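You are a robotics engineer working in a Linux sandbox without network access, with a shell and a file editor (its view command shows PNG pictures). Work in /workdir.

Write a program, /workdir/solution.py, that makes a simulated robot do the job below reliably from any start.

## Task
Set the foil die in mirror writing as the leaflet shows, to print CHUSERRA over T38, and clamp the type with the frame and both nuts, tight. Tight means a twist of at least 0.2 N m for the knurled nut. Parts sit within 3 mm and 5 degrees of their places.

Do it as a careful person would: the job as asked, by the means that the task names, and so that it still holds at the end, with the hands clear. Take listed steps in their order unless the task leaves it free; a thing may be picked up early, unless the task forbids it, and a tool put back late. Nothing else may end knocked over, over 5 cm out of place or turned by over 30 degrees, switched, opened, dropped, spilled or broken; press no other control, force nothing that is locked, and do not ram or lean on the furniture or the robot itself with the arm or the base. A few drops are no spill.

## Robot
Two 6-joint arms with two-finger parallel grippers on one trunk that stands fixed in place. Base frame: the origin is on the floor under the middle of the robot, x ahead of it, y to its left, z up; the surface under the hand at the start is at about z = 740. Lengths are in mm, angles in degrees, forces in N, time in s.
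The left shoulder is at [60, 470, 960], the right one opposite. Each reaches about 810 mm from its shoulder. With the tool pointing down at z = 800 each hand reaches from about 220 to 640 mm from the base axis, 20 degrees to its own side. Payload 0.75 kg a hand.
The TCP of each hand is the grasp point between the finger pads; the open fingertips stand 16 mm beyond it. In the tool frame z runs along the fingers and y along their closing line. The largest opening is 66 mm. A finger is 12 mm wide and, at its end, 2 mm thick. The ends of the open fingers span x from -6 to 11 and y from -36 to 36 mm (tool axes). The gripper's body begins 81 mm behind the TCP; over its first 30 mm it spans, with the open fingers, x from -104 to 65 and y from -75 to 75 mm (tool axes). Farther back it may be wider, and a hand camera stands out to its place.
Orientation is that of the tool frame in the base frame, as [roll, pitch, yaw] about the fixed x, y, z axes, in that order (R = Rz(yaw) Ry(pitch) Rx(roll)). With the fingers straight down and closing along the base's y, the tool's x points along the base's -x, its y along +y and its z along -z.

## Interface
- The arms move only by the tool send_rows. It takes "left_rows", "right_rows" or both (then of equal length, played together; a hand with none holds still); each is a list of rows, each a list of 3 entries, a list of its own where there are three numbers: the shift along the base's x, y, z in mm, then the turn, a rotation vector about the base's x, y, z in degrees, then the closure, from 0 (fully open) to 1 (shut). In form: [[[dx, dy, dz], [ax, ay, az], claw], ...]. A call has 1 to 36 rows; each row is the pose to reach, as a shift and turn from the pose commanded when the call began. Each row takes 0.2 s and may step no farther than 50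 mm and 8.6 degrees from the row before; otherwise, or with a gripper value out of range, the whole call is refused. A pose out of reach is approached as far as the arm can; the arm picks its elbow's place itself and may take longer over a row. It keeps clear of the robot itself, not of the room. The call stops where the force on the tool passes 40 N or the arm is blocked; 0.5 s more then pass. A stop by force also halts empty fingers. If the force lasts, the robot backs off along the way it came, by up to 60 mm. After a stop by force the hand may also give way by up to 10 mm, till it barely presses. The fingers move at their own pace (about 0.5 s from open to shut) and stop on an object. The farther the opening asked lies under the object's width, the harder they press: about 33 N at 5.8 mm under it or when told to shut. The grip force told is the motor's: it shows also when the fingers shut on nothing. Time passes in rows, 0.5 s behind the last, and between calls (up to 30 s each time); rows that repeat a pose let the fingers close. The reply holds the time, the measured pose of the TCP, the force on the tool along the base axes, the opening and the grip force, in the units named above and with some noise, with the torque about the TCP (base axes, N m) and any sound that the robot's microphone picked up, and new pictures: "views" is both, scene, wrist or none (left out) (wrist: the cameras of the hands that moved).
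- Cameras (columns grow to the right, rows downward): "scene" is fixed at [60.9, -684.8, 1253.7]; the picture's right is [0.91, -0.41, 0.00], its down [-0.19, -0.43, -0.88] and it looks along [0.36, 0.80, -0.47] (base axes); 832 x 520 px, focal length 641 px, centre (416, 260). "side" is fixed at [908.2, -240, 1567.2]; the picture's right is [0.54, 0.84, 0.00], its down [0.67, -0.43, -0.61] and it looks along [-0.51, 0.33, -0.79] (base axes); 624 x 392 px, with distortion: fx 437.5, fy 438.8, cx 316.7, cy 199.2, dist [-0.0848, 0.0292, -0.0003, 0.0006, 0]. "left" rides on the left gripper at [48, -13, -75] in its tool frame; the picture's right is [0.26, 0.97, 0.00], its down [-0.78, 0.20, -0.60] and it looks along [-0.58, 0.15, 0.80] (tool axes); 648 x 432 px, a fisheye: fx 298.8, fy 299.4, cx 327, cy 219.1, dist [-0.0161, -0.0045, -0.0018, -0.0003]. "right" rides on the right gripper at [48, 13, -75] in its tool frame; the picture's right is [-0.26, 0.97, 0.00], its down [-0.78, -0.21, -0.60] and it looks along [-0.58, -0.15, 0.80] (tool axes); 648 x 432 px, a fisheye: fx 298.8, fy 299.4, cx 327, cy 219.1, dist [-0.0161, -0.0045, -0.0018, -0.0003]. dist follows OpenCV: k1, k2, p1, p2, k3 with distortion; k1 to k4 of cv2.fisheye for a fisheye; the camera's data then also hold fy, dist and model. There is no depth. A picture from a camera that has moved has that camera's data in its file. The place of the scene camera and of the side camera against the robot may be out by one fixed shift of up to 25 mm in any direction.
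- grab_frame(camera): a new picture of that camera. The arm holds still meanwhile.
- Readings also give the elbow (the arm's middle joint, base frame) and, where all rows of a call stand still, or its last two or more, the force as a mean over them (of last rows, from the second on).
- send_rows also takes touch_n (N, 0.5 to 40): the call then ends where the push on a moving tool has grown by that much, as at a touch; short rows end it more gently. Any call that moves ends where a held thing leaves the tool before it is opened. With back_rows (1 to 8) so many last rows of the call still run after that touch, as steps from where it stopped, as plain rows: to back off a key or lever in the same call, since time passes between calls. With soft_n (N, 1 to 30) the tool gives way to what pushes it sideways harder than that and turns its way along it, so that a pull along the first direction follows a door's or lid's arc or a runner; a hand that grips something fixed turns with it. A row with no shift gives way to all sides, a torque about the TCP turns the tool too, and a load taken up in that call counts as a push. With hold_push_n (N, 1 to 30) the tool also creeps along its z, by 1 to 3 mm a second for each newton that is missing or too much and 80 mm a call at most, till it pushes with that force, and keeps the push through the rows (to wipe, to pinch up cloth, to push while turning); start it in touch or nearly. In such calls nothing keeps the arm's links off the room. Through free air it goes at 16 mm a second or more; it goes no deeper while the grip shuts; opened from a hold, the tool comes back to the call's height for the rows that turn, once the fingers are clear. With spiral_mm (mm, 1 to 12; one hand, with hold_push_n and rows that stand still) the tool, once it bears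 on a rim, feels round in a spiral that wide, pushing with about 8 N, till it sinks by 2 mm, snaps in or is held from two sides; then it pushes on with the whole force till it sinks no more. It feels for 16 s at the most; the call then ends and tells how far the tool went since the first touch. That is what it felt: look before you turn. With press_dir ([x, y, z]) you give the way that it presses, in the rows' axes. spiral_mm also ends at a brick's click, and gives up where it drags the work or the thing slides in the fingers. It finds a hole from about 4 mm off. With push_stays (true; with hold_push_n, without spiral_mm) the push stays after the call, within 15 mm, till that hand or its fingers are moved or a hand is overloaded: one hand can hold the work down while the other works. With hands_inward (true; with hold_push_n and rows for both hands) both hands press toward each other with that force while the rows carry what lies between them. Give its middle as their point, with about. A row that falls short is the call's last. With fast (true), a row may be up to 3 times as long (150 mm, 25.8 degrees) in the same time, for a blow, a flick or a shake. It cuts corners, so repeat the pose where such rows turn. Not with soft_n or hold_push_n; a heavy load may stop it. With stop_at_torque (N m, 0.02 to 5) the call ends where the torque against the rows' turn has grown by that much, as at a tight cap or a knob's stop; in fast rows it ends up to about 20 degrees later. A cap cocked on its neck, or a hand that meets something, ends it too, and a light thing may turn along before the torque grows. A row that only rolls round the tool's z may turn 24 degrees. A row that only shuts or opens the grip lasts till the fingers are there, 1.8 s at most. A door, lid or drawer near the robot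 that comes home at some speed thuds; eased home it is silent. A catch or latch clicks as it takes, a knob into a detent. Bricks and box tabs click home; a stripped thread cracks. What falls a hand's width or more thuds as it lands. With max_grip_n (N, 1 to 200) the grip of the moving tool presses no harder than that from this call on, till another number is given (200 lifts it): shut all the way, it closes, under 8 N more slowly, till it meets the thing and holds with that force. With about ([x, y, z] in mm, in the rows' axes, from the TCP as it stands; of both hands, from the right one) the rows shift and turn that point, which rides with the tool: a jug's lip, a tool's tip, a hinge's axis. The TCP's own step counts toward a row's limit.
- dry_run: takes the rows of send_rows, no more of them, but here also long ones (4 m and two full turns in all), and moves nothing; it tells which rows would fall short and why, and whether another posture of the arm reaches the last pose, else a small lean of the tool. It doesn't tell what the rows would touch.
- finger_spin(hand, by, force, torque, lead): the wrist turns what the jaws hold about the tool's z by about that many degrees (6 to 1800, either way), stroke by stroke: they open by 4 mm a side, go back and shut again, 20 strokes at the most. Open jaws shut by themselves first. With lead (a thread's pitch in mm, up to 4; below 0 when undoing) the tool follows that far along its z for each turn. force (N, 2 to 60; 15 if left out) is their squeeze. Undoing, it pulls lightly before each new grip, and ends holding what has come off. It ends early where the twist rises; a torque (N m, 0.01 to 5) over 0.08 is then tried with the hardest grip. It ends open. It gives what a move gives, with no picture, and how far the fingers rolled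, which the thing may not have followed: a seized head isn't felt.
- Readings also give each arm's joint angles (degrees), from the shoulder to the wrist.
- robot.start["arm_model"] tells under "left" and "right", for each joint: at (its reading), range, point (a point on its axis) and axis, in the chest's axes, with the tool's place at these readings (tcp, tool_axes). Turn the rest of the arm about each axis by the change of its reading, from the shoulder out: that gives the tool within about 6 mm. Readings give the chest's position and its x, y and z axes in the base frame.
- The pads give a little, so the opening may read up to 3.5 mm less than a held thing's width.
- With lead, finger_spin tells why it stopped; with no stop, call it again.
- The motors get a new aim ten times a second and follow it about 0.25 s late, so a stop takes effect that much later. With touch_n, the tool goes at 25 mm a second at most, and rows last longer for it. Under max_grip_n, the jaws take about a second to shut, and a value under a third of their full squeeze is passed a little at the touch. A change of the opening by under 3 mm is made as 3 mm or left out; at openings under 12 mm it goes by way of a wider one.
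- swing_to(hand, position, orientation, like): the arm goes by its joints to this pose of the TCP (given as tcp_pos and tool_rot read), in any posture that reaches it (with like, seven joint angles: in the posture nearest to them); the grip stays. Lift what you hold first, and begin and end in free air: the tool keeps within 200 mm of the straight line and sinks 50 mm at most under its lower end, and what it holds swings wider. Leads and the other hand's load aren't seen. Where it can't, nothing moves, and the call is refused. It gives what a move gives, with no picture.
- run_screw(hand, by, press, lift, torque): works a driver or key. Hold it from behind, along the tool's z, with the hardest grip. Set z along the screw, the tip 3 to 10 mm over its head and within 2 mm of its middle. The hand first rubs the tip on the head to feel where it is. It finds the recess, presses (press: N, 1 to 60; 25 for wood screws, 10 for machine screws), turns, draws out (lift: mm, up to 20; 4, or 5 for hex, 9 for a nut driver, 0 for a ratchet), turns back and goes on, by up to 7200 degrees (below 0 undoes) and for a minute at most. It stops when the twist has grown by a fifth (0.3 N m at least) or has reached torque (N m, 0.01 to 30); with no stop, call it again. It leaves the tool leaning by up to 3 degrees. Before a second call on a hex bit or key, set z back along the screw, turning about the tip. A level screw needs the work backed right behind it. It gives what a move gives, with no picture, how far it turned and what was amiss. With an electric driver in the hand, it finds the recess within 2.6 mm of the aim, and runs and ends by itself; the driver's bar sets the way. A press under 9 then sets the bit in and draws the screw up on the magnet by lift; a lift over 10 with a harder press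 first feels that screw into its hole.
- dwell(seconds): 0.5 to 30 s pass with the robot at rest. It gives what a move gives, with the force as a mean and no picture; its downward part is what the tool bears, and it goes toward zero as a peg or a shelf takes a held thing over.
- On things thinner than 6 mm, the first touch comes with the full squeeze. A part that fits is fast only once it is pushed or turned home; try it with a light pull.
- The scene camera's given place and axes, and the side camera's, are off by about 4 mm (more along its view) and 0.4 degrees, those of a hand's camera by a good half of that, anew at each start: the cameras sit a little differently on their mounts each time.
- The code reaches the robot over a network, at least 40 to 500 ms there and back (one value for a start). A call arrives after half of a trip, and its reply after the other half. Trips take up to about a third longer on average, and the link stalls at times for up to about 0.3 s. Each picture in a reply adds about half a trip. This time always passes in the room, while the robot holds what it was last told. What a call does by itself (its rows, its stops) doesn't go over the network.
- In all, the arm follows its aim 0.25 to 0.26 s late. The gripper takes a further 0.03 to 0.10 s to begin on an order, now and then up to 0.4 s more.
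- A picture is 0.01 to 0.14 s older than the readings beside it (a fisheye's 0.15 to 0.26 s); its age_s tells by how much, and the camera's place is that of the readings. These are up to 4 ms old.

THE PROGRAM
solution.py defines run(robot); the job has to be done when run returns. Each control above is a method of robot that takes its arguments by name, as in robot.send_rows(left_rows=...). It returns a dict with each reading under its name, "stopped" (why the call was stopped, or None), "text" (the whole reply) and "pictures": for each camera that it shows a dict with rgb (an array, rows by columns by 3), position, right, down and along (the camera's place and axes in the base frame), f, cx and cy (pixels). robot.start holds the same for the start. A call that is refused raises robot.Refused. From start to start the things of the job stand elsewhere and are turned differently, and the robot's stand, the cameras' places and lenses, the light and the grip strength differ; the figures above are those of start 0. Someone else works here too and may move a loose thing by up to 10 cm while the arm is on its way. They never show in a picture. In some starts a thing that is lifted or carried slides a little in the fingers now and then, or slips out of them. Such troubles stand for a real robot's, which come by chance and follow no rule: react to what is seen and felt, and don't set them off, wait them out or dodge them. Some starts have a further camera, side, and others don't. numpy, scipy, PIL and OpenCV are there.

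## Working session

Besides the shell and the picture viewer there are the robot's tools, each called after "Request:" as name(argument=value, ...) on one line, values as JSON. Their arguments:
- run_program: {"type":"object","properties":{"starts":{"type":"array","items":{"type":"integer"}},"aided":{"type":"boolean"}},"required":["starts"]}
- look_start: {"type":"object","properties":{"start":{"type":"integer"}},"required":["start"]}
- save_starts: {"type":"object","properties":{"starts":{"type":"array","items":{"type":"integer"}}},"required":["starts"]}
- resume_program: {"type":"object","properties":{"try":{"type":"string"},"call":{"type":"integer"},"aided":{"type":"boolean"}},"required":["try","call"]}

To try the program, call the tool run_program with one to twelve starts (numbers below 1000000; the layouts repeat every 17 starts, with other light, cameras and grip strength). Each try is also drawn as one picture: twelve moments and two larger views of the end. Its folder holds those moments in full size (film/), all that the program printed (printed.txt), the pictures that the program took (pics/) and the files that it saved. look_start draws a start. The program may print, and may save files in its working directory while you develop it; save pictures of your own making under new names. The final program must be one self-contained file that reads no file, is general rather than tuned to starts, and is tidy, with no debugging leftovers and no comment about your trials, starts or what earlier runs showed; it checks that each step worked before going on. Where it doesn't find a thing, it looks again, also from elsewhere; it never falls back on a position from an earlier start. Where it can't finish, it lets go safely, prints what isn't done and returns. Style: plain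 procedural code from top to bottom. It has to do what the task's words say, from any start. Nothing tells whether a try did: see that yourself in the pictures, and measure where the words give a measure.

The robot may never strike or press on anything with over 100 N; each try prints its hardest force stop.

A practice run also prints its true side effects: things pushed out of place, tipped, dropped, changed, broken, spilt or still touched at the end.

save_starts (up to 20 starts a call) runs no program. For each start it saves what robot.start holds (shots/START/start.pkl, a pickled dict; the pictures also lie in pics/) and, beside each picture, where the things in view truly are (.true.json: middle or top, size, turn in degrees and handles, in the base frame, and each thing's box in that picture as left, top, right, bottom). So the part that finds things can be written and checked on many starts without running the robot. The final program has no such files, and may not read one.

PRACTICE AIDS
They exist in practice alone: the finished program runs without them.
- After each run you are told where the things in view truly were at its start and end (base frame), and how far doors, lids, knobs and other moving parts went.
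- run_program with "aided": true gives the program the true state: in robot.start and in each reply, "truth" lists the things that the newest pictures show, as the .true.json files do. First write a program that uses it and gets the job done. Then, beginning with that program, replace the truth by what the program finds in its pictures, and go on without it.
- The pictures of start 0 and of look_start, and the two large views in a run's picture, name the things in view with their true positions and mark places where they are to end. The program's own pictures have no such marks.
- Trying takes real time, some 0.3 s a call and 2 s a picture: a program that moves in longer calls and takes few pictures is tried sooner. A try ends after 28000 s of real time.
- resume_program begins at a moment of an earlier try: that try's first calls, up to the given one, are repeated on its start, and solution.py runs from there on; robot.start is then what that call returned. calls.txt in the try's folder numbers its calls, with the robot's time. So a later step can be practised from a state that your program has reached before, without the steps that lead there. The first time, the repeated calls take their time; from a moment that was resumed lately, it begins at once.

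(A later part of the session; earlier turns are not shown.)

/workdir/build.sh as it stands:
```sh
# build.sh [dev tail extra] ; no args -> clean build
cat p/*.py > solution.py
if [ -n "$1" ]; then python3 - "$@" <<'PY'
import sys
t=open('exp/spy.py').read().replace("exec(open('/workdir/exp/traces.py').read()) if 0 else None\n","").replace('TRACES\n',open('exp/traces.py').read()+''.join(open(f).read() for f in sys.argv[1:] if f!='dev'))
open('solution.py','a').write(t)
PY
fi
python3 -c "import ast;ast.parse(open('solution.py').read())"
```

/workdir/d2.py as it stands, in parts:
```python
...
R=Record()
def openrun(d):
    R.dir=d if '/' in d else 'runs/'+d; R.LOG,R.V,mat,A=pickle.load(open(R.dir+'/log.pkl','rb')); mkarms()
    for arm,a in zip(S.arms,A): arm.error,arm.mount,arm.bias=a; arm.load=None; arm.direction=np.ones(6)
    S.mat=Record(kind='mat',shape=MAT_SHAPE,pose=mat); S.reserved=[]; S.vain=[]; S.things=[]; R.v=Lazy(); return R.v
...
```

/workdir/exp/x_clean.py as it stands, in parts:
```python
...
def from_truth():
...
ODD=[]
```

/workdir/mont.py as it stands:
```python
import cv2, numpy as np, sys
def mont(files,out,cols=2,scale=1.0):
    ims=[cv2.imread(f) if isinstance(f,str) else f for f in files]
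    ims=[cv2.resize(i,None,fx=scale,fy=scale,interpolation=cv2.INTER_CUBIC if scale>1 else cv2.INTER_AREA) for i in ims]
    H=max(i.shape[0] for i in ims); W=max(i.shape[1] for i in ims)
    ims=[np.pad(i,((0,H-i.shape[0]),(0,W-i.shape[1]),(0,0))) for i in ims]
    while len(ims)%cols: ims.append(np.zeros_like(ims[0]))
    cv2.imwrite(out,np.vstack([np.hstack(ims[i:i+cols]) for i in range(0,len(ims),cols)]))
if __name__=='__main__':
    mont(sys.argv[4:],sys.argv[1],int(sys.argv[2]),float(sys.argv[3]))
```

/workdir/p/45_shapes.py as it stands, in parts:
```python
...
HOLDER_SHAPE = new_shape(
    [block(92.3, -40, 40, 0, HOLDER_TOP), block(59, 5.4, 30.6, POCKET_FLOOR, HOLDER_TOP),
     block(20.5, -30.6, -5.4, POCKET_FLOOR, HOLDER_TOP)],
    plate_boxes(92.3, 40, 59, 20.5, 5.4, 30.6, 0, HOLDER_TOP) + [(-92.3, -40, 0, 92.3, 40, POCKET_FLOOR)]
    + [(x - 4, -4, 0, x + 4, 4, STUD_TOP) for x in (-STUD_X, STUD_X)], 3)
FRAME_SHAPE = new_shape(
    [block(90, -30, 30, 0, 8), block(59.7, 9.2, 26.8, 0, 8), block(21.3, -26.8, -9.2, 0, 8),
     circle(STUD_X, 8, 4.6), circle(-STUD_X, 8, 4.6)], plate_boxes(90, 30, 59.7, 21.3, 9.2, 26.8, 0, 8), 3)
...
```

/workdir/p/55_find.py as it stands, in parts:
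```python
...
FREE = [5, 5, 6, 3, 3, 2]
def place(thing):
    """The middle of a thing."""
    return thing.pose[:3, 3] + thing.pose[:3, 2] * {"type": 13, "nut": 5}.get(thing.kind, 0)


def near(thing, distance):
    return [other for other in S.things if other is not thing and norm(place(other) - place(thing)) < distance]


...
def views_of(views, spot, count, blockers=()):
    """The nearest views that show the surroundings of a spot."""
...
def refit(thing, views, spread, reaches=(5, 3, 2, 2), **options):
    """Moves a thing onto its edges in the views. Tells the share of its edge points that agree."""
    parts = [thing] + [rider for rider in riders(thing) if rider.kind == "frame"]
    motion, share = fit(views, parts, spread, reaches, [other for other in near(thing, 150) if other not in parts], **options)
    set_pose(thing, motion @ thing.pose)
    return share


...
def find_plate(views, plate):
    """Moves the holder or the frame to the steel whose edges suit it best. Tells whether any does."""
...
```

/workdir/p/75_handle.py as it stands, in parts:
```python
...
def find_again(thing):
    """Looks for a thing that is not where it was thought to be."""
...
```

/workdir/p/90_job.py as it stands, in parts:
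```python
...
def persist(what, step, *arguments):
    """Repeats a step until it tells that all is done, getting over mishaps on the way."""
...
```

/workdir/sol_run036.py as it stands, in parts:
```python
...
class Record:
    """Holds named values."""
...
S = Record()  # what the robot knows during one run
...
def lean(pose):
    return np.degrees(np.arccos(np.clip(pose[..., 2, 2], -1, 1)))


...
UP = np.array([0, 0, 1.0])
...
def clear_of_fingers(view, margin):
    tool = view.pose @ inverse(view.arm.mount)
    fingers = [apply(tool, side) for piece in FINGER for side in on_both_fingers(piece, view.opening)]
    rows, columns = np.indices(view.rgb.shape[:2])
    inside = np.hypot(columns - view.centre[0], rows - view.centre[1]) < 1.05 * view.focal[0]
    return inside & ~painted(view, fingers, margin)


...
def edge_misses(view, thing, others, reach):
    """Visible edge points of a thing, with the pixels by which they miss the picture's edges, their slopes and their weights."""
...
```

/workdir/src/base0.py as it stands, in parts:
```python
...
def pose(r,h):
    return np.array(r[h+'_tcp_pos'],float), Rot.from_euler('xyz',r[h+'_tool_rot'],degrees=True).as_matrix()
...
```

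```bash
cd /workdir && cat p/82_seat.py p/84_clamp.py p/90_job.py
```

```text
# ---------------------------------------------------------------- setting the type

ROLL = 6.0  # a type goes in leaning by this much, so that one edge of its foot finds the pocket's wall
PRESS = -2.5  # and is aimed this far under the pocket's floor
GAP = 0.4  # between two types in a row


def rolled(seat, along, inside, height):
    """A leaning type's pose in the holder, by its low edge: along the row, inside the wall and above the rim."""
    return (seat.pose @ shift(along, seat.wall * (12.4 - inside), HOLDER_TOP - POCKET_FLOOR + height)
            @ turn(X, -seat.wall * ROLL) @ shift(0, -seat.wall * 12, 0))


def type_seats():
    """The places of the types in the holder. Mirror writing runs against the holder's x."""
    seats = []
    for text, row in (("CHUSERRA", ROW_Y), ("T38", -ROW_Y)):
        edge = sum(WIDTHS[glyph] + GAP for glyph in text) / 2
        for index, glyph in enumerate(text):
            last = index == len(text) - 1
            seat = Record(kind="type", name="type " + glyph, glyph=glyph, width=16, tilt=30, shyness=50 if last else 5, put=seat_type,
                          pose=shift(edge - (WIDTHS[glyph] + GAP) / 2, row, POCKET_FLOOR), wall=1 if S.holder.pose[0, 1] < 0 else -1,
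                          last=last, tolerance=1.8, crooked=0)
            seat.ways = np.array([[rolled(seat, -5, 2, 0), seat.pose]])
            seats.append(seat)
            edge -= WIDTHS[glyph] + GAP
    return seats


def in_holder(arm):
    """The load's pose in the holder's frame."""
    return inverse(S.holder.pose) @ tool_pose(arm) @ arm.hold


def tool_for(arm, pose):
    """The tool pose that gives the load a pose in the holder's frame."""
    return S.holder.pose @ pose @ inverse(arm.hold)


def aim_at(arm, pose):
    """Takes the load over a pose in the holder, looks how both lie, and grips it firmly."""
    view = look(arm, overlook(arm, tool_for(arm, pose)))
    see_load(arm, view)
    see_holder(view, (S.holder.pose @ pose)[:3, 3])
    set_jaws(arm, 0)


def seat_type(arm, seat, attempt):
    """Dips the held type's low edge into the pocket, draws it to the wall, rights it and slides it up to its neighbour.

    The last type of a row has no room to slide in the pocket, so it slides up just above the rim.
    """
    thing, entry = arm.load, 2 + attempt if seat.last else -9
    upright = lambda along: tool_for(arm, seat.pose @ shift(along, 0, PRESS))
    down = lambda: in_holder(arm)[2, 3] < POCKET_FLOOR + 4.3
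    aim_at(arm, rolled(seat, -9, 2.2, 0))
    land(arm, tool_for(arm, rolled(seat, -9, 2.2, 26)), 0.8)
    move(arm, tool_for(arm, rolled(seat, -9, 2.2, 3)), pace=3)
    if seat.last:
        land(arm, tool_for(arm, rolled(seat, entry, 2.2, 3)), 9, S.holder.pose[:3, 0], 0)
    move(arm, *(tool_for(arm, rolled(seat, entry, inside, -4.7)) for inside in (2.2, -2.3)), upright(entry), pace=1.5)
    for beyond in () if seat.last else (1.5, 3, 4.5):
        if down() and in_holder(arm)[0, 3] < seat.pose[0, 3] - 1.2:
            move(arm, upright(entry), upright(beyond), pace=1.5)
    if not down():
        move(arm, shift(0, 0, 34) @ arm.goal)
        return False
    if seat.last:
        move(arm, upright(0), pace=1.5)
    thing.pose, thing.seat = S.holder.pose @ shift(in_holder(arm)[0, 3], *seat.pose[1:3, 3]), seat
    check_type(thing, let_go(arm, 26))
    return True


def offset(thing):
    """How far a seated type stands from its place, along its row."""
    return (inverse(S.holder.pose @ thing.seat.pose) @ thing.pose)[0, 3]


def face_sights(thing, views):
    """For each view that shows a seated type's face: how far from its place it seems to be, and the slope of the line of sight."""
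    for view in views:
        see_holder(view, place(thing))
        seat = S.holder.pose @ thing.seat.pose
        score, _, _, pose = match_face(seat @ shift(-2.5, 0, 0), view, [thing.glyph], 14)
        spot, eye = (inverse(seat) @ [pose, view.pose])[:, :3, 3]
        if score > 0.7 and pose[:3, 0] @ thing.pose[:3, 0] > 0:
            yield spot[:2], (eye - spot)[:2] / (eye[2] - TYPE_HEIGHT)


def check_type(thing, *views):
    """Tells whether a type stands upright and down in its pocket, as views from two sides agree.

    If it only leans, its seat is marked as crooked. Otherwise, or the third time that it leans, it counts as loose again.
    """
    seat, sights = thing.seat, []
    for spot, slope in face_sights(thing, chain(views, close_views(place(thing) + 15 * UP, 4))):
        for other_spot, other_slope in sights:
            (x, y), base = (spot + other_spot) / 2, norm(slope - other_slope)
            if base > 0.35 and norm(spot - other_spot) < 0.5 + 2.5 * base and abs(y) < (4.5 if seat.crooked < 2 else 1.7):
                thing.pose, seat.crooked = S.holder.pose @ seat.pose @ shift(x, 0, 0), (seat.crooked + 1) * (abs(y) > 1.7)
                return not seat.crooked
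        sights.append((spot, slope))
    thing.seat, seat.crooked = None, 0
    if len(sights) > 1:
        lines = np.concatenate([np.c_[np.eye(2), -slope] for _, slope in sights])
        thing.pose = S.holder.pose @ seat.pose @ shift(*np.linalg.lstsq(lines, np.ravel([spot for spot, _ in sights]), None)[0])
    else:
        find_again(thing)
    return False


def adjust_type(thing):
    """Grips a seated type again, which rights it, and slides it to its place."""
    grips, widths, _ = grips_on(thing)
    cost = np.where(np.tile(widths == 16, 2), efforts(thing.pose @ grips, 26, room_without(thing)), np.inf)
    if np.isinf(cost.min()):
        return check_type(thing)
    arm, grip = easiest(cost, grips)
    set_jaws(arm, 26)
    see_holder(look(arm, overlook(arm, thing.pose @ grip)), place(thing))
    if close_on(arm, thing.pose @ grip, 16) and not thing.seat.crooked:
        pull(arm, -offset(thing) * S.holder.pose[:3, 0], 1)
    return check_type(thing, let_go(arm, 26))


def rows_in_order(seats):
    """Looks along both rows and slides a type that stands far from its place. Tells whether all stand in theirs."""
    if not all(map(fill, seats)):
        return False
    views = [view for x in (25, -25) for view in close_views(apply(S.holder.pose, np.array([[x, 0, STUD_TOP]]))[0], 2)]
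    types = [thing for thing in of_kind("type") if thing.seat]
    if not all(check_type(thing, *sorted(views, key=lambda view: norm(view.pose[:3, 3] - place(thing)))) for thing in types):
        return False
    excess, worst = best_of((abs(offset(thing)) - thing.seat.tolerance, thing) for thing in types)
    if excess > 0:
        worst.seat.tolerance += 0.2
        adjust_type(worst)
    return excess <= 0


# ---------------------------------------------------------------- clamping

NUT_SEAT = FRAME_SEAT + 8
THREAD_START = STUD_TOP - 4
NUT_WIDTH, NUT_JAWS = 24.6, 33.0
# Twists at the wrist in N m, which include some friction of its joint: a nut is snug, is tight, is turned no further.
SNUG, TIGHT, UTMOST = 0.19, 0.3, 0.4


def clamp_seats():
    """The places of the frame and of the two nuts, these at the top of their threads."""
    frame = shift(0, 0, FRAME_SEAT)
    seats = [Record(kind="frame", name="the frame", glyph=None, width=60, tilt=20, shyness=0, put=seat_frame, pose=frame,
                    ways=frame[None, None])]
    for x, name in ((STUD_X, "the first nut"), (-STUD_X, "the second nut")):
        nut = shift(x, 0, THREAD_START)
        seats.append(Record(kind="nut", name=name, glyph=None, width=NUT_WIDTH, tilt=10, shyness=0, put=seat_nut, pose=nut,
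                            ways=nut @ turn(Z, np.arange(0, 360, 30))[:, None]))
    return seats


def feel_in(arm, spiral):
    """Lets the hand feel round for the hole and push the load home."""
    S.reply = S.robot.send_rows(**{arm.name + "_rows": [[[0, 0, 0], [0, 0, 0], arm.closure]] * 2},
                                hold_push_n=5, spiral_mm=spiral, press_dir=[0, 0, -1])
    lose_track()


def put_over_studs(arm, pose, spiral=3):
    """Lowers the load over the studs to a pose in the holder. Tells whether it got there; if not, it is lifted again.

    A nut that bears on top of its stud may slide or swing in the fingers, so the camera has to confirm what the hand feels.
    """
    over = placed(pose, np.r_[pose[:2, 3], STUD_TOP + 7])
    land(arm, tool_for(arm, over), 0.9)
    move(arm, tool_for(arm, shift(0, 0, -15) @ over), pace=1.5)
    if in_holder(arm)[2, 3] > STUD_TOP - 1.4:
        feel_in(arm, spiral)
    elif pose[2, 3] < THREAD_START:
        move(arm, tool_for(arm, shift(0, 0, -3) @ pose), pace=2)
    if arm.load.kind == "nut":
        play(arm, [arm.aim], views="wrist")
        see_load(arm, new_view(arm))
    if in_holder(arm)[2, 3] < pose[2, 3] + 3.2 and lean(in_holder(arm)) < 14 and holding(arm):
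        return True
    move(arm, shift(0, 0, 30) @ arm.goal)
    return False


def height_on_studs(thing, view, likely):
    """How high in the holder a view shows the frame or a nut; infinite if it does not show it over its studs."""
    see_holder(view, place(thing))
    x, lowest = (0, FRAME_SEAT) if thing.kind == "frame" else (thing.seat.pose[0, 3], NUT_SEAT)
    poses = [S.holder.pose @ shift(x, 0, height) for height in (likely, *np.arange(lowest, STUD_TOP + 3, 4))]
    share = refit_from(poses, thing, [view], [0.3, 0.3, 0.3, 0.3, 0.3, 3], (4, 3, 2, 2), 0.05)
    return (inverse(S.holder.pose) @ thing.pose)[2, 3] if share > 0.5 else np.inf


def heights_seen(thing, view, likely):
    """The height of the frame or a nut by a view, and then by as many further ones as are asked for."""
    return (height_on_studs(thing, one, likely) for one in chain([view], close_views(place(thing) + 15 * UP, 3)))


def sits_at(thing, view, height):
    """Whether the frame or a nut is down on its studs to about a height."""
    return any(seen < height + 3.5 for seen in heights_seen(thing, view, height))


def seat_frame(arm, seat, attempt):
    frame = arm.load
    aim_at(arm, shift(0, 45 * (-1) ** attempt, 0) @ seat.pose)
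    if not put_over_studs(arm, seat.pose):
        return False
    frame.pose, S.lined_up = S.holder.pose @ seat.pose, False
    if sits_at(frame, let_go(arm, WIDEST), FRAME_SEAT):
        frame.pose, frame.seat = S.holder.pose @ seat.pose, seat
    else:
        find_again(frame)
    return True


def seat_nut(arm, seat, attempt):
    """Sets the held nut on the top of its thread. One that slides down past the thread lies upside down."""
    nut, ways = arm.load, seat.ways[:, 0]
    pose = ways[effort(arm, tool_for(arm, ways), NUT_JAWS, room_without(nut)).argmin()]
    aim_at(arm, pose)
    if lean(tool_for(arm, pose)) < 158:
        raise Mishap("the nut has swung in the fingers")
    if not put_over_studs(arm, pose, 3 + attempt):
        return False
    felt, nut.seat = in_holder(arm)[2, 3], seat
    seen = [height for height in heights_seen(nut, let_go(arm, NUT_JAWS), THREAD_START) if height < THREAD_START + 3.5]
    nut.pose = S.holder.pose @ seat.pose
    if not seen:
        nut.seat = None
        find_again(nut)
    elif np.median(seen + [felt]) < THREAD_START - 3:
        nut.pose, nut.seat = S.holder.pose @ shift(seat.pose[0, 3], 0, NUT_SEAT + 10) @ turn(X, 180), None
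    return True


def reach_round(nut, height):
    """Brings open jaws round a nut on its stud, upright. Gives the arm and the angle by which it has room to turn."""
    for span in (90, 45):
        yaws = np.arange(0, 360, 7.5) - np.linspace(0, span, 5)[:, None]
        tools = shift(nut.seat.pose[0, 3], 0, height) @ turn(Z, yaws) @ DOWN @ shift(-0.5, 0, -PAD[2])
        cost = efforts(S.holder.pose @ tools, NUT_JAWS, room_without(nut)).mean(0)
        if np.isfinite(cost.min()):
            arm, tool = easiest(cost, tools[0])
            set_jaws(arm, NUT_JAWS)
            see_holder(look(arm, overlook(arm, S.holder.pose @ tool)), place(nut))
            land(arm, S.holder.pose @ shift(0, 0, 16) @ tool, 2)
            move(arm, S.holder.pose @ tool, pace=3)
            return arm, span
    raise Unfinished("the fingers have no room to turn a nut")


def stroke(arm, span, limit):
    """Turns the gripped nut clockwise with the wrist alone, in small steps once it resists. Gives the twist that it reached.

    The stroke ends early at a limit of twist, or where the nut begins to pry the fingers open or to push the hand aside.
    """
    start, rest, angle, twists, narrowest = tool_pose(arm)[:3, 3], arm.aim, 0, [0.0], opening(arm)
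    while angle < span:
        angle = min(angle + (22.5 if limit == SNUG and twists[-1] < SNUG - 0.04 else 4), span)
        play(arm, [rest - [0, 0, 0, 0, 0, angle * arm.side]], fast=True)
        twists.append(-forward(arm, read_joints(arm))[:3, 2] @ S.reply[arm.name + "_wrist_torque"])
        narrowest = min(narrowest, opening(arm))
        if np.mean(twists[-2:]) > limit or opening(arm) > narrowest + 0.6 or norm((tool_pose(arm)[:3, 3] - start)[:2]) > 2.5:
            break
    return np.convolve(twists, [0.5, 0.5], "valid").max()


def turn_nut(seat, wanted):
    """One round of strokes on a nut. Tells whether it is down on the frame and has taken the wanted twist.

    Turning lets the other joints creep, so the shoulder is eased off its friction and all aims counter the drift.
    """
    if not fill(seat):
        return False
    nut = part_in(seat)
    arm, span = reach_round(nut, NUT_SEAT + (7 if wanted == SNUG else 5))
    q, centre, arm.direction[1] = joints_for(arm, arm.goal), arm.goal[:3, 3], 0
    rest = q - lag(arm, q)
    for _ in range(14 if wanted == SNUG else 2):
        play(arm, [rest] * 2, fast=True)
        gripped = abs(set_jaws(arm, 0) + 0.9 - NUT_WIDTH) < 2.8
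        twist = stroke(arm, span, SNUG if wanted == SNUG else UTMOST) if gripped else 0
        set_jaws(arm, NUT_JAWS)
        arm.goal = tool_pose(arm)
        if not gripped or twist > wanted or norm(arm.goal[:3, 3] - centre) > 4:
            break
        rest = rest - (read_joints(arm) - q) * [0.4, 0.4, 0.4, 0.4, 0.4, 0]
    view = let_go(arm, NUT_JAWS)
    if not gripped and not sits_at(nut, view, THREAD_START):
        nut.seat = None
        find_again(nut)
    return twist > wanted and sits_at(nut, view, NUT_SEAT)


# ---------------------------------------------------------------- the job

def plan_clearing(thing, seat):
    """A neighbour that keeps the hand from a thing, and the plan to move it aside; or no plan."""
    seated = [] if S.frame.seat or thing is S.frame else [other for other in of_kind("type") if other.seat]
    neighbours = [other for other in near(thing, 200) if other in movable() + seated]
    neighbours.sort(key=lambda other: norm(place(other) - place(thing)))
    for count, neighbour in enumerate(neighbours, 1):
        wanted = plan_move(thing, seat, neighbours[:count])
        if wanted:
            S.reserved = S.reserved + [apply(thing.pose @ wanted.grip @ wanted.twist, np.r_[BODY_POINTS, spread(FINGER_POINTS, WIDEST)])]
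            plan = plan_move(neighbour, None)
            if plan:
                neighbour.seat = None
                return neighbour, plan
    return thing, None


def advance(thing, seat):
    """Moves a thing once: into its seat if it can, else to a better place; or first clears a neighbour out of its way."""
    plan = plan_move(thing, seat)
    if not plan:
        thing, plan = plan_clearing(thing, seat)
    if not plan and thing is S.frame:
        rake_frame()
    elif not plan:
        raise Unfinished("a part cannot be gripped")
    elif not pick(thing, plan):
        S.vain.append(thing.pose @ plan.grip)
    elif not plan.seat:
        put_down(plan.arm, plan)
    elif not any(seat.put(plan.arm, seat, attempt) for attempt in range(4)):
        raise Mishap("the part does not go in")


def give_way(seat):
    """Counts as loose what keeps a type from its empty seat: the types that follow it in its row, and the frame."""
    for thing in of_kind("type", "frame"):
        if thing is S.frame or thing.seat and thing.seat.pose[1, 3] == seat.pose[1, 3] and thing.seat.pose[0, 3] < seat.pose[0, 3]:
            thing.seat = None


def holder_is_clear():
    """Tells whether nothing lies loose on the holder. If anything does, it moves one thing to the mat, the frame first."""
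    strays = [thing for thing in movable() if on_holder(thing)]
    if strays:
        advance(S.frame if S.frame in strays else strays[0], None)
    return not strays


def take_stock():
    """Finds out anew which types and nuts lie about, in case that one was taken for another."""
    S.surveys += 1
    if S.surveys > 3:
        raise Unfinished("the part was not found")
    views = survey()
    forget(*[thing for thing in movable() if thing is not S.frame])
    clear_up(views)


def fill(seat):
    """One step towards having the right part in a seat. Tells whether it is there."""
    part = part_in(seat)
    if seat.kind == "type" and not part:
        give_way(seat)
    if not holder_in_reach() or not holder_is_clear():
        return False
    if part:
        return seat.kind != "type" or not seat.crooked or adjust_type(part)
    spot = (S.holder.pose @ seat.pose)[:3, 3]
    matching = [thing for thing in loose(seat.kind) if thing.glyph == seat.glyph]
    unread = [thing for thing in loose("type") if not thing.glyph and seat.kind == "type"]
    if matching:
        advance(min(matching, key=lambda thing: norm(place(thing) - spot)), seat)
    elif any(not thing.examined for thing in unread):
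        examine(place(next(thing for thing in unread if not thing.examined)))
    elif unread:
        advance(max(unread, key=lambda thing: lean(thing.pose)), None)
    elif not search(spot):
        take_stock()
    return False


def cover_rows(types, seat):
    """One step towards having the frame down over both rows, which are checked before, after, and after any mishap."""
    if np.abs(difference(S.frame.pose, S.holder.pose @ seat.pose)).max() < 3:
        S.frame.pose, S.frame.seat = S.holder.pose @ seat.pose, seat
    S.lined_up = S.lined_up or rows_in_order(types)
    return S.lined_up and fill(seat)


def persist(what, step, *arguments):
    """Repeats a step until it tells that all is done, getting over mishaps on the way."""
    troubled, S.task = False, what
    for _ in range(40):
        try:
            if troubled:
                recover()
                troubled = False
            if step(*arguments):
                return
        except (Mishap, S.robot.Refused):
            troubled = True
    raise Unfinished("too many tries")


def find_parts():
    views = get_bearings()
    locate(S.holder, views)
    locate(S.frame, views)
    with suppress(Mishap):
        clear_up(views)


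def set_die(types, frame, nuts):
    for seat in types:
        persist("setting " + seat.name, fill, seat)
    persist("lining up the type and putting on the frame", cover_rows, types, frame)
    for seat in nuts:
        persist("putting on " + seat.name, fill, seat)
    for twist in (SNUG, TIGHT, TIGHT):
        for seat in nuts:
            persist("tightening " + seat.name, turn_nut, seat, twist)


def do_job():
    find_parts()
    persist("bringing the holder within reach", holder_in_reach)
    frame, *nuts = clamp_seats()
    set_die(type_seats(), frame, nuts)


def run(robot):
    S.robot, S.reply, S.task = robot, robot.start, "finding the parts"
    S.things, S.reserved, S.vain, S.lined_up, S.surveys = [], [], [], False, 0
    S.arms = [Record(name=name, side=side, shoulder=np.array([60.0, 470 * side, 960]), error=np.zeros(9), bias=np.zeros((2, 6)),
                     direction=np.ones(6), closure=0.0, force=FIRM, mat_colour=(0, 0), load=None, parked=True, astray=False)
              for name, side in (("left", 1), ("right", -1))]
    S.holder = Record(kind="holder", shape=HOLDER_SHAPE, pose=np.eye(4), glyph=None, seat=None, target=None)
    S.frame = Record(kind="frame", shape=FRAME_SHAPE, pose=np.eye(4), glyph=None, seat=None)
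    try:
        do_job()
    except Exception as trouble:
        print(f"Not done: {S.task} and all that follows ({trouble}).")
    for step in (set_aside, lower_load, park):
        for arm in S.arms:
            with suppress(Mishap, Unfinished, robot.Refused):
                step(arm)
```

```bash
cd /workdir && cat exp/x_clean.py exp/x_go.py exp/spy.py exp/traces.py exp/x_drop.py res.sh tsum.sh tr.sh; ls runs | tail -30; cat tf.py tf3.py
```

```text
# resume from a clean run: calibrate anew, take the things from the truth
ALL={}
def tpose(t,h): return shift(t['centre'][0],t['centre'][1],t['centre'][2]-h)@turn(Z,t['yaw'])
def from_truth():
    S.reply=S.robot.send_rows(left_rows=[[[0,0,10*i],[0,0,0],0] for i in range(1,9)],right_rows=[[[0,0,0],[0,0,0],0]]*8,views='both')
    views=get_bearings()
    T=[]
    for k,kw,r in LOG[::-1]:
        for t in r.get('truth') or []:
            if not any(u['name']==t['name'] and norm(np.subtract(u['centre'],t['centre']))<5 for u in T): T.append(t)
    types=type_seats(); frame,*nuts=clamp_seats()
    h=next(t for t in T if tname(t)=='holder'); S.holder.pose=tpose(h,20); S.things=[S.holder]
    types=type_seats()
    for t in T:
        n=tname(t)
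        if n=='frame':
            S.frame.pose=tpose(t,4); S.things.append(S.frame)
            if np.abs(difference(S.frame.pose,S.holder.pose@frame.pose)).max()<3: S.frame.seat=frame
        elif n=='nut' or t['name'].endswith(' type'):
            b=Record(kind='nut' if n=='nut' else 'type',glyph=None if n=='nut' else n,shape=NUT_SHAPE if n=='nut' else TYPE_SHAPES[n],pose=tpose(t,5 if n=='nut' else 14),seat=None,examined=False,tipped=False)
            for s in types+nuts:
                if s.kind==b.kind and norm((S.holder.pose@s.pose-b.pose)[:3,3])<3.5 and t['tilt']<5: b.seat=s
            S.things.append(b)
            if t['tilt']>5: ODD.append(b)
    say('things',desc(S.things))
    return types,frame,nuts
ODD=[]
def do_job():
    types,frame,nuts=from_truth()
    snap('a')
    p=place(S.frame); say('frame at',p)
    for d in ((0,0,0),(-15,10,0)):
        vs=list(close_views(np.r_[p[:2],MAT]+d+70*UP,3)); say(desc(vs))
    say(find_plate(vs,S.frame))


# ================================================================ DEV TAIL
import pickle, time, traceback
np.set_printoptions(precision=1, suppress=True, linewidth=200)
import types as _t; Record.__module__='types'; _t.Record=Record
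class Unp(pickle.Unpickler):
    def find_class(s,m,n): return Record if n in('Record','SimpleNamespace') else super().find_class(m,n)
LOG=[]; TR=open('trace.txt','w'); NPIC=[0]; TRUTH={}; DEPTH=[0]; VIEWS=[]
def say(*a): print('%4d %4.0f'%(len(LOG),S.reply['clock']),'  '*DEPTH[0],*a,file=TR,flush=True)
class Spy:
    def __init__(s,r): s.r=r
    def __getattr__(s,k):
        f=getattr(s.r,k)
        if not callable(f) or k=='Refused': return f
        def g(**kw):
            r=f(**kw)
            LOG.append((k,kw,{a:b for a,b in r.items() if a!='pictures'}))
            if r.get('truth'): TRUTH['now']=r['truth']
            if r['stopped']: say('STOPPED',r['stopped'])
            if 'out of reach' in r['text']: say('SHORT',[l for l in r['text'].split('\n') if 'out of reach' in l])
            return r
        return g
NAMES={'three':'3','eight':'8','six':'6'}
def tname(t):
    n=t['name']
    return NAMES.get(n.split()[1],n.split()[1].upper()) if n.endswith(' type') else n.split()[-1]
def cen(y): return y.pose[:3,3]+y.pose[:3,2]*dict(type=14,nut=5,holder=20,frame=4)[y.kind]
def desc(x,cmp=True):
    if isinstance(x,Record):
        if hasattr(x,'shape'):
            s=f"<{x.glyph or x.kind} {cen(x)} yaw {heading(x.pose):.1f} lean {lean(x.pose):.0f}"
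            T=[t for t in TRUTH.get('now',[]) if (t['name'].endswith(' type') if x.kind=='type' else tname(t)==x.kind)]
            t=min(T,key=lambda t:norm(cen(x)-t['centre']),default=None)
            if cmp and t and norm(cen(x)-t['centre'])<25: s+=f" |{tname(t)} d{cen(x)-t['centre']} yaw {t['yaw']:.0f} tilt {t['tilt']}"
            return s+'>'
        if hasattr(x,'shoulder'): return x.name
        if hasattr(x,'twist'): return f"plan({x.arm.name} w{x.width} j{x.jaws} th{180-lean(x.grip):.0f} tw{norm(difference(x.twist,np.eye(4))[:3]):.0f} {'SEAT' if x.seat else 'put'})"
        if hasattr(x,'ways'): return 'seat '+x.name
        if hasattr(x,'rgb'): return f'v{x.n}'
    if isinstance(x,np.ndarray): return str(x[:3,3]) if x.shape==(4,4) else str(x) if x.size<7 else '..'
    if isinstance(x,list): return '['+' '.join(desc(y) for y in x)+']'
    if callable(x): return 'f'
    return f'{x:.2f}' if isinstance(x,float) else str(x)
def trace(name,pre=False,post=None):
    f=globals()[name]
    def g(*a,**k):
        if pre: say(name,*map(desc,a)); DEPTH[0]+=1
        t0=time.time()
        try: r=f(*a,**k)
        except Exception as e: say(name,'raises',repr(e)); raise
        finally: DEPTH[0]-=pre
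        if post: say(name,'->',post(r,*a),'(%.0fs)'%(time.time()-t0) if not pre and time.time()-t0>2 else '')
        return r
    globals()[name]=g
_nv=new_view
def new_view(arm,margin=3):
    v=_nv(arm,margin); v.n=len(VIEWS); cv2.imwrite(f'v{v.n}.png',v.rgb[...,::-1],[cv2.IMWRITE_PNG_COMPRESSION,1])
    VIEWS.append(dict(arm=arm.name,q=v.q,opening=v.opening,pose=v.pose,focal=v.focal,centre=v.centre,lens=v.lens,mount=arm.mount,colour=arm.mat_colour,truth=TRUTH.get('now'),call=len(LOG),
        things=[(t.kind,t.glyph,t.pose,bool(t.seat),t is arm.load) for t in S.things],hold=getattr(arm,'hold',None)))
    return v
def snap(tag):
    keep=Record(things=S.things,arms=S.arms,mat=S.mat,errors=S.errors,holder=S.holder,frame=S.frame,reserved=S.reserved)
    puts=[(t.seat,t.seat.put) for t in S.things if t.seat]
    for s,_ in puts: s.put=None
    pickle.dump(keep,open(f'state_{tag}.pkl','wb'))
    for s,p in puts: s.put=p
exec(open('/workdir/exp/traces.py').read()) if 0 else None
TRACES
_dj=do_job
def do_job():
    try: _dj(); say('DONE')
    except Exception: say(traceback.format_exc()[-1500:]); raise
_run=run
def run(robot):
    if robot.start.get('truth'): TRUTH['now']=robot.start['truth']
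    try: _run(Spy(robot))
    except Exception: print(traceback.format_exc()[-1200:])
    finally:
        pickle.dump((LOG,VIEWS,S.mat.pose,[(a.error,a.mount,a.bias) for a in S.arms]),open('log.pkl','wb'))
for n in ('examine','search','find_again','put_down','seat_type','seat_frame','seat_nut','drag','recover','advance','locate','adjust_type','take_stock','feel_in','rake_frame','plan_clearing'): trace(n,True)
trace('find_bodies',post=lambda r,*a:desc(a[0][-3:])+desc(r))
trace('plan_move',post=lambda r,*a:desc(r))
trace('still_there',post=lambda r,t,v:f'{r} {desc(v)} {desc(t)}')
trace('pick',post=lambda r,t,p:f'{r} width {opening(p.arm)}')
trace('land',post=lambda r,arm,pose,*a:f'miss {tool_pose(arm)[:3,3]-pose[:3,3]}')
trace('see_load',post=lambda r,arm,v:f'{desc(v)} {desc(arm.load)} hold {arm.hold[:3,3]}')
_rf=refit_from; SHARE=[0]
def refit_from(*a,**k):
    SHARE[0]=_rf(*a,**k); return SHARE[0]
_sh=see_holder
def see_holder(v,*a):
    try: _sh(v,*a)
    finally:
        if not hasattr(v,'told') or SHARE[0]<.6: say('see_holder',desc(v),desc(S.holder),f's{SHARE[0]:.2f}'); v.told=1
trace('find_plate',post=lambda r,v,p:f'{r} {desc(p)}')
_fs=face_sights; SIGHTS=[]
def face_sights(t,views):
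    SIGHTS.clear()
    for s in _fs(t,views): SIGHTS.append(s); yield s
trace('check_type',post=lambda r,t,*v:f'{t.glyph} {r} '+(f'{offset(t):.1f}' if r else ('CROOKED ' if t.seat else '')+desc(t))+' '+' '.join(f'{a}/{np.round(b*10).astype(int)}' for a,b in SIGHTS))
trace('height_on_studs',post=lambda r,t,v,l:f'{t.kind} {r:.1f} likely {l} s{SHARE[0]:.2f} {desc(v)} {desc(t)}')
_ih=in_holder; LASTIH=[0]
def in_holder(arm):
    r=_ih(arm)
    if LASTIH[0]!=len(LOG): say('in_holder ->',desc(r)); LASTIH[0]=len(LOG)
    return r
trace('stroke',post=lambda r,arm,span,l:f'{r:.2f} q5 {read_joints(arm)[5]:.0f}/{span} w {opening(arm)} f {S.reply[arm.name+"_finger_force"]} at {(inverse(S.holder.pose)@tool_pose(arm)@shift(0,0,14))[:3,3]}')
trace('turn_nut',post=lambda r,s,w:f'{s.name} {w} {r}')
trace('holder_target',post=lambda r:f'{desc(r)} yaw {heading(r):.0f} from {desc(S.holder)} mat {desc(S.mat.pose)} {heading(S.mat.pose):.1f}')
_ps=persist
def persist(what,*a):
    say('=====',what); 
    try: _ps(what,*a)
    finally: snap(str(len(LOG)))
def drop_once(rng):
    S.frame.seat=None
    plan=plan_move(S.frame,None)
    if not plan: advance(S.frame,None); return False
    if not pick(S.frame,plan): return False
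    arm=plan.arm
    for _ in range(300):
        x,y,z,yaw=rng.uniform(-1,1,4)*[100,55,8,30]
        tool=tool_for(arm,shift(x,y,54+z)@turn(Z,yaw+180*rng.integers(2)))
        if np.isfinite(effort(arm,tool[None],66,room_without(S.frame))[0]): break
    travel(arm,tool); say('DROP',np.array([x,y,z,yaw]))
    set_jaws(arm,WIDEST)
    return True
def drops(types,frame,n,seed):
    rng=np.random.default_rng(seed)
    for i in range(n):
        persist('drop %d'%i,drop_once,rng)
        try: recover()
        except Mishap: recover()
        persist('rows %d'%i,rows_in_order,types)
def set_die(types,frame,nuts):
    for seat in types: persist("setting " + seat.name, fill, seat)
    drops(types,frame,NDROP,int(S.holder.pose[0,3]))
    persist('cover',cover_rows,types,frame)
NDROP=6
# res.sh statefile [extra]: dev build that resumes from a saved state
echo "def do_job(): resume('/workdir/$1')" > exp/x_go.py
bash build.sh dev exp/x_res.py exp/x_go.py $2
# tsum.sh NNN: summary of a dev batch
R=$(ls runs | grep ^$1); python3 tend.py $R | grep -v before | sed -E "s, +, ,g"
for r in $R; do echo "== $r $(head -3 runs/$r/printed.txt) done=$(grep -c DONE runs/$r/trace.txt) $(grep -E "stroke ->|turn_nut" runs/$r/trace.txt | awk '/stroke/{s=$5} /turn_nut.* 0.3 /{printf "%s ",s}')"; grep -E "STOPPED|SHORT|raises" runs/$r/trace.txt | grep -vE "advance raises|it sank|STOPPED.*held thing" | sed -E 's/ +/ /g; s/stopped in row//' | cut -c1-110; done
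# tr.sh run from to [width]: condensed trace
grep -vE "find_bodies -> \[v[0-9]*\]\[\]|land ->|in_holder|find_plates \[" runs/$1/trace.txt | sed -E 's/ +/ /g; s/\[ /[/g; s/ \]/]/g' | awk -v a=$2 -v b=$3 '$1>=a && $1<=b' | cut -c1-${4:-150}
034_start52
035_start63
035_start64
035_start65
035_start66
035_start67
035_start68
035_start69
035_start70
035_start71
035_start72
035_start73
035_start74
036_start109
036_start110
036_start111
036_start112
036_start113
036_start114
036_start115
036_start116
036_start117
036_start118
036_start119
036_start120
037_start119
038_start119
039_start119
040_start111
041_start111
from d2 import *
def err(V,n):
    t=next(t for k in range(n,-1,-1) for t in R.V[k]['truth'] if 'frame' in t['name'])
    return f"d{S.frame.pose[:3,3]+4*S.frame.pose[:3,2]-t['centre']} lean {lean(S.frame.pose):.0f}/{t['tilt']} yaw {heading(S.frame.pose):.0f}/{t['yaw']}"
_refit=refit
def refit(*a,**k):
    global LAST
    LAST=_refit(*a,**k); return LAST
import dev; dev.refit=refit
for run in ('040_start111','041_start111'):
    V=openrun(run); n=len(R.V)
    for name,ks,off in (('close',range(n-3,n),(0,0)),('close2',range(n-6,n-3),(-20,25)),('survey',range(4,n-6),(10,-30)),('survey far',range(4,n-6),(-60,150))):
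        world(n-1); forget(S.frame); S.frame.pose=shift(*off,0)@levelled(S.frame.pose,MAT); t0=time.time()
        vs=[V[k] for k in ks]; r=find_plate(vs,S.frame)
        print(run,name,r,err(V,n-1),'share %.2f'%_refit(S.frame,views_of(vs,place(S.frame),4),FREE) if r else '','%.0fs'%(time.time()-t0),flush=True)
from d2 import *
_r=refit; SH=[]; DEEP=[0]
_rf=refit_from
def refit_from(*a,**k):
    DEEP[0]+=1; r=_rf(*a,**k); DEEP[0]-=1; return r
def refit(plate,shown,*a,**k):
    s=_r(plate,shown,*a,**k)
    if not DEEP[0] and s>0.45:
        n=sum(len(edge_misses(v,plate,near(plate,150),2)[0]) for v in shown); pts=apply(plate.pose,plate.shape.points)
        for v in shown: v.solid=v.steel
        SH.append((round(float(s),2),n,len(shown),'cov %.2f'%covered(shown,'frame',plate.pose[None])[1][0],'gnd %.1f'%(pts[:,2]-ground(pts)).min(),plate.pose[:3,3].round().tolist(),round(lean(plate.pose))))
    return s
import dev; dev.refit=refit; dev.refit_from=refit_from
def show():
    seen=[]
    for e in sorted(SH,key=lambda e:-e[0]):
        if all(norm(np.subtract(e[5],q))>12 for q in seen): seen.append(e[5]); print('     ',*e)
    SH.clear()
for run in ('035_start63','035_start64','035_start66','035_start69','035_start72','035_start73'):
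    V=openrun(run)
    n=max(i for i,d in enumerate(R.V) if sum(t[3] for t in d['things'] if t[0]=='type')==11 and all(norm(t[2][:2,3]-[u[2][:2,3] for u in d['things'] if u[0]=='holder'][0])>100 and not t[4] for t in d['things'] if t[0]=='frame'))
    world(n); true=S.frame.pose; forget(S.frame); S.frame.pose=levelled(S.holder.pose@shift(0,45,0),MAT)
    r=find_plate([V[k] for k in range(n-4,n)],S.frame); print(run,n,r,'true',true[:3,3].round(),'holder',S.holder.pose[:3,3].round(),flush=True); show()
for run in ('040_start111','041_start111'):
    V=openrun(run); n=len(R.V)
    for ks in (range(n-3,n),range(4,n-6)):
        world(n-1); forget(S.frame); find_plate([V[k] for k in ks],S.frame); print(run); show()
```

```bash
cd /workdir && bash build.sh && cat d2.py dev.py | head -90 && (time python3 tf.py)
```

```text
from dev import *
class Lazy(dict):
    def __missing__(s,n): s[n]=mkview(n); return s[n]
def mkview(n,margin=3):
    d=R.V[n]; arm=S.arms[d['arm']=='right']; arm.mat_colour=R.V[n]['colour']
    P=forward(arm,d['q']); rgb=np.ascontiguousarray(cv2.imread(f'{R.dir}/v{n}.png')[...,::-1])
    S.reply={'pictures':{arm.name:dict(rgb=rgb,f=d['focal'][0],fy=d['focal'][1],cx=d['centre'][0],cy=d['centre'][1],dist=d['lens'])},arm.name+'_tcp_pos':P[:3,3],arm.name+'_tool_rot':Rotation.from_matrix(P[:3,:3]).as_euler('xyz',degrees=True),arm.name+'_grip_width':d['opening']}
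    v=new_view(arm,margin); v.n=n; v.truth=d['truth']; return v
R=Record()
def openrun(d):
    R.dir=d if '/' in d else 'runs/'+d; R.LOG,R.V,mat,A=pickle.load(open(R.dir+'/log.pkl','rb')); mkarms()
    for arm,a in zip(S.arms,A): arm.error,arm.mount,arm.bias=a; arm.load=None; arm.direction=np.ones(6)
    S.mat=Record(kind='mat',shape=MAT_SHAPE,pose=mat); S.reserved=[]; S.vain=[]; S.things=[]; R.v=Lazy(); return R.v
def world(n):
    S.things=[]
    for kind,g,pose,seat,held in R.V[n]['things']:
        t=Record(kind=kind,glyph=g,pose=pose,seat=seat or None,examined=False,tipped=15<lean(pose)<60,shape=TYPE_SHAPES[g] if kind=='type' else dict(nut=NUT_SHAPE,holder=HOLDER_SHAPE,frame=FRAME_SHAPE)[kind]); S.things.append(t)
        if held: arm=S.arms[R.V[n]['arm']=='right']; arm.load=t; arm.hold=R.V[n]['hold']
        if kind=='holder': S.holder=t
        if kind=='frame': S.frame=t
def crop(v,p,im=None,r=60,sc=3):
    im=bgr(v) if im is None else im; k=im.shape[1]/648; c=(project(v,np.array(p,float))*k).astype(int); r=int(r*k)
    im=cv2.copyMakeBorder(im,r,r,r,r,cv2.BORDER_CONSTANT); c=np.clip(c,0,[648*k-1,432*k-1]).astype(int)
    return cv2.resize(im[c[1]:c[1]+2*r,c[0]:c[0]+2*r],None,fx=sc/k,fy=sc/k,interpolation=cv2.INTER_CUBIC)
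def grey(a): return cv2.cvtColor(np.uint8(np.clip(a*127+127,0,255)),cv2.COLOR_GRAY2BGR)
def ds(x): return f"<{x.glyph or x.kind} {place(x)} yaw {heading(x.pose):.0f} lean {lean(x.pose):.0f}>" if x else 'None'
import types as _t; _t.Record=Record
def state(f): return pickle.load(open(f,'rb'))
import glob,pickle,sys,time,json,os
import mont
exec(compile(''.join(open(f).read() for f in sorted(glob.glob('p/*.py'))),'solution','exec'))
np.set_printoptions(precision=2,suppress=True,linewidth=170)
DATA={int(f.split('start')[1].split('/')[0]):f for f in sorted(glob.glob('runs/01[23]_start*/log.pkl'))}
def mkarms():
    S.arms=[Record(name=n,side=s,shoulder=np.array([60,470*s,960.]),error=np.zeros(9),trim=np.zeros(6),direction=np.zeros(6),closure=0.,aim=np.zeros(6)) for n,s in(('left',1),('right',-1))]
def load(st):
    start,LOG=pickle.load(open(DATA[st],'rb')); mkarms(); S.reply=start; V=[]; T={}
    for arm in S.arms:
        arm.mount=inverse(tool_pose(arm))@given_pose(start['pictures'][arm.name]); arm.mat_colour=(0,0); V.append(new_view(arm,10)); V[-1].phase=0; V[-1].truth=start['truth']
    parks=0
    for k,kw,b,r in LOG:
        S.reply=r
        for arm in S.arms:
            if arm.name in r.get('pictures',{}): V.append(new_view(arm,10)); V[-1].phase=1 if parks<2 else 2 if parks<4 else 3; V[-1].truth=r['truth']
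            if k=='send_rows' and arm.name+'_rows' in kw and 'views' not in kw and norm(np.array(r[arm.name+'_tcp_pos'])-[300,330*arm.side,960])<8: parks+=1
    return V
def truths(V):
    T={}
    for v in V:
        for t in v.truth: T[(t['name'],tuple(t['centre']))]=t
    return list(T.values())
def bgr(v): return np.ascontiguousarray(v.rgb[...,::-1])
NAMES={'three':'3','eight':'8','six':'6'}
def tthing(t):
    n=t['name']; c=t['centre']; P=shift(c[0],c[1],t['foot_top_z'][0])@turn(Z,t['yaw'])
    if n=='type board': return Record(kind='mat',shape=MAT_SHAPE,pose=shift(c[0],c[1],MAT)@turn(Z,t['yaw']+90),t=t,glyph=None)
    if n=='type holder': return Record(kind='holder',shape=HOLDER_SHAPE,pose=P,t=t,glyph=None)
    if n=='clamp frame': return Record(kind='frame',shape=FRAME_SHAPE,pose=P,t=t,glyph=None)
    if n=='knurled nut': return Record(kind='nut',shape=NUT_SHAPE,pose=P,t=t,glyph=None)
    if n.endswith(' type'):
        g=n.split()[1]; g=NAMES.get(g,g.upper()); return Record(kind='type',glyph=g,shape=TYPE_SHAPES[g],pose=P,t=t)
def tthings(v): return [x for x in map(tthing,v.truth) if x]
def overlay(v,things,sc=2,col=(0,255,0),im=None,allpts=False):
    if im is None: im=cv2.resize(bgr(v),None,fx=sc,fy=sc,interpolation=cv2.INTER_CUBIC)
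    for th in things:
        P,o,_,w=edge_misses(v,th,[x for x in things if x is not th],3)
        for p,ww in zip(project(v,P),w): cv2.circle(im,tuple(np.round(((p+.5)*sc-.5)*8).astype(int)),6,col if ww>.3 else (0,0,255),-1,cv2.LINE_AA,3)
    return im
def setup(st,fine=True):
    V=load(st); C=sorted([v for v in V if v.phase<3],key=lambda v:v.arm.name); S.things=[]
    for arm in S.arms: fit_mount(arm,[v for v in C if v.arm is arm])
    for v in V: v.pose=true_pose(v.arm,v.q)@v.arm.mount; v.clear=clear_of_fingers(v,4)
    S.mat=Record(shape=MAT_SHAPE,pose=find_mat_roughly(V[:4]),kind='mat'); calibrate_roughly(C)
    if fine: calibrate(C,[S.mat])
    for v in V: v.pose=true_pose(v.arm,v.q)@v.arm.mount
    return V,C
def camerr(st,V):
    K,A=pickle.load(open(f'v/cam{st}.pkl','rb')); G=S.mat.pose@inverse([a[1] for a in A if a[0]['name']=='type board'][0])
    return G,np.array([difference(true_pose(v.arm,v.q)@shift(0,0,40),G@k[2]@inverse(v.arm.mount)@shift(0,0,40)) for v,k in zip(V,K) if k[3]>.6 and k[6]==3])
040_start111 close True d[ 1.91  1.28 -0.91] lean 54/54 yaw -122/-122.0 share 0.88 13s
040_start111 close2 True d[ 1.41  1.19 -0.21] lean 55/54 yaw -122/-122.0 share 0.76 15s
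040_start111 survey True d[0.9  1.58 1.2 ] lean 55/54 yaw -122/-122.0 share 0.64 19s
040_start111 survey far True d[0.9  1.57 1.14] lean 55/54 yaw -122/-122.0 share 0.64 18s
041_start111 close True d[0.33 0.43 0.68] lean 24/24 yaw -122/-122.0 share 0.88 14s
041_start111 close2 True d[0.65 0.05 0.69] lean 23/24 yaw -122/-122.0 share 0.71 11s
041_start111 survey True d[0.12 0.53 0.7 ] lean 24/24 yaw -122/-122.0 share 0.70 20s
041_start111 survey far True d[0.11 0.53 0.73] lean 24/24 yaw -122/-122.0 share 0.69 20s
real	2m11.143s
user	2m12.808s
sys	0m6.004s
```

```bash
cd /workdir && cat > tf4.py <<'EOF'
from d2 import *
import dev
_r=refit; AG=[]
for run in sys.argv[1:]:
    V=openrun(run)
    n=next(i for i,d in enumerate(R.V) if d['things'])
    T=next(t for d in R.V[:n] for t in d['truth'] or [] if 'frame' in t['name'])
    vs=[V[k] for k in range(4,n)]
    for v,k in zip(vs,range(4,n)): v.clear=clear_of_fingers(v,4)
    S.things=[]; S.holder=Record(kind="holder", shape=HOLDER_SHAPE, pose=np.eye(4), glyph=None, seat=None, target=None)
    S.frame = Record(kind="frame", shape=FRAME_SHAPE, pose=np.eye(4), glyph=None, seat=None)
    t0=time.time()
    a=find_plate(vs,S.holder); S.things.append(S.holder); b=find_plate(vs,S.frame)
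    shown=views_of(vs,place(S.frame)+10*UP,4); sh=refit(S.frame,shown,FREE); cnt=sum(len(edge_misses(v,S.frame,near(S.frame,150),2)[0]) for v in shown)
    print(run,n,a,b,'d',S.frame.pose[:3,3]+4*S.frame.pose[:3,2]-T['centre'],'lean %.0f/%s'%(lean(S.frame.pose),T['tilt']),'share %.2f agree %.0f'%(sh,sh*cnt),'%.0fs'%(time.time()-t0),flush=True)
    R.v.clear()
EOF
ls runs | grep -E "^0(29|30|31|35)" | tr '\n' ' '; (python3 tf4.py 035_start63 035_start64 035_start65 035_start66 035_start67 035_start68 035_start69 035_start70 > /tmp/a.txt 2>&1 & python3 tf4.py 035_start71 035_start72 035_start73 035_start74 031_start58 031_start59 031_start60 031_start61 031_start62 > /tmp/b.txt 2>&1; wait); cat /tmp/a.txt /tmp/b.txt
```

```text
029_start17 029_start21 029_start24 029_start27 029_start28 029_start29 029_start30 029_start31 029_start35 029_start36 029_start37 029_start39 030_start40 030_start41 030_start42 030_start43 030_start44 030_start45 030_start46 030_start47 030_start48 030_start49 030_start50 030_start51 031_start40 031_start52 031_start53 031_start54 031_start55 031_start56 031_start57 031_start58 031_start59 031_start60 031_start61 031_start62 035_start63 035_start64 035_start65 035_start66 035_start67 035_start68 035_start69 035_start70 035_start71 035_start72 035_start73 035_start74 035_start63 28 True True d [1.08 0.95 0.63] lean 1/0 share 0.83 agree 1017 4s
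035_start64 28 True True d [ 0.43 -1.35  0.51] lean 0/0 share 0.89 agree 1171 5s
035_start65 28 True True d [ 1.73  0.01 -0.03] lean 4/4 share 0.86 agree 1088 5s
035_start66 28 True True d [ 0.39  0.68 -0.92] lean 5/5 share 0.88 agree 1034 5s
035_start67 28 True True d [-0.12 -0.26 -0.83] lean 2/0 share 0.87 agree 1014 5s
035_start68 28 True True d [-0.99  0.01  0.41] lean 2/0 share 0.74 agree 875 5s
035_start69 28 True True d [-2.64 -0.92  2.03] lean 5/5 share 0.82 agree 855 4s
035_start70 28 True True d [ 0.93 -2.5   0.46] lean 10/10 share 0.88 agree 977 5s
035_start71 28 True True d [ 0.82  0.56 -0.36] lean 1/0 share 0.78 agree 861 4s
035_start72 28 True True d [ 0.11 -1.51  0.36] lean 1/0 share 0.84 agree 1003 5s
035_start73 28 True True d [-1.46 -0.9   0.08] lean 1/0 share 0.73 agree 968 5s
035_start74 28 True True d [ 1.5  -0.78  0.22] lean 1/0 share 0.84 agree 1117 5s
031_start58 28 True True d [-0.24  0.88 -0.02] lean 2/0 share 0.94 agree 995 5s
031_start59 28 True True d [ 0.66 -0.54  0.15] lean 1/0 share 0.83 agree 878 5s
031_start60 28 True True d [ 1.38  0.68 -0.09] lean 0/0 share 0.92 agree 1120 4s
031_start61 28 True True d [-1.31  2.36  0.57] lean 0/0 share 0.90 agree 994 5s
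031_start62 28 True True d [0.32 0.54 0.67] lean 1/0 share 0.88 agree 1001 5s
```

```bash
cd /workdir && cat > exp/x_go.py <<'EOF'
def do_job():
    types,frame,nuts=from_truth()
    find_again(S.frame)
    for b in ODD:
        if b in S.things: find_again(b)
    for seat in types: persist("setting " + seat.name, fill, seat)
    persist('cover',cover_rows,types,frame)
EOF
bash build.sh dev exp/x_clean.py exp/x_go.py
```

```text
(no output)
```

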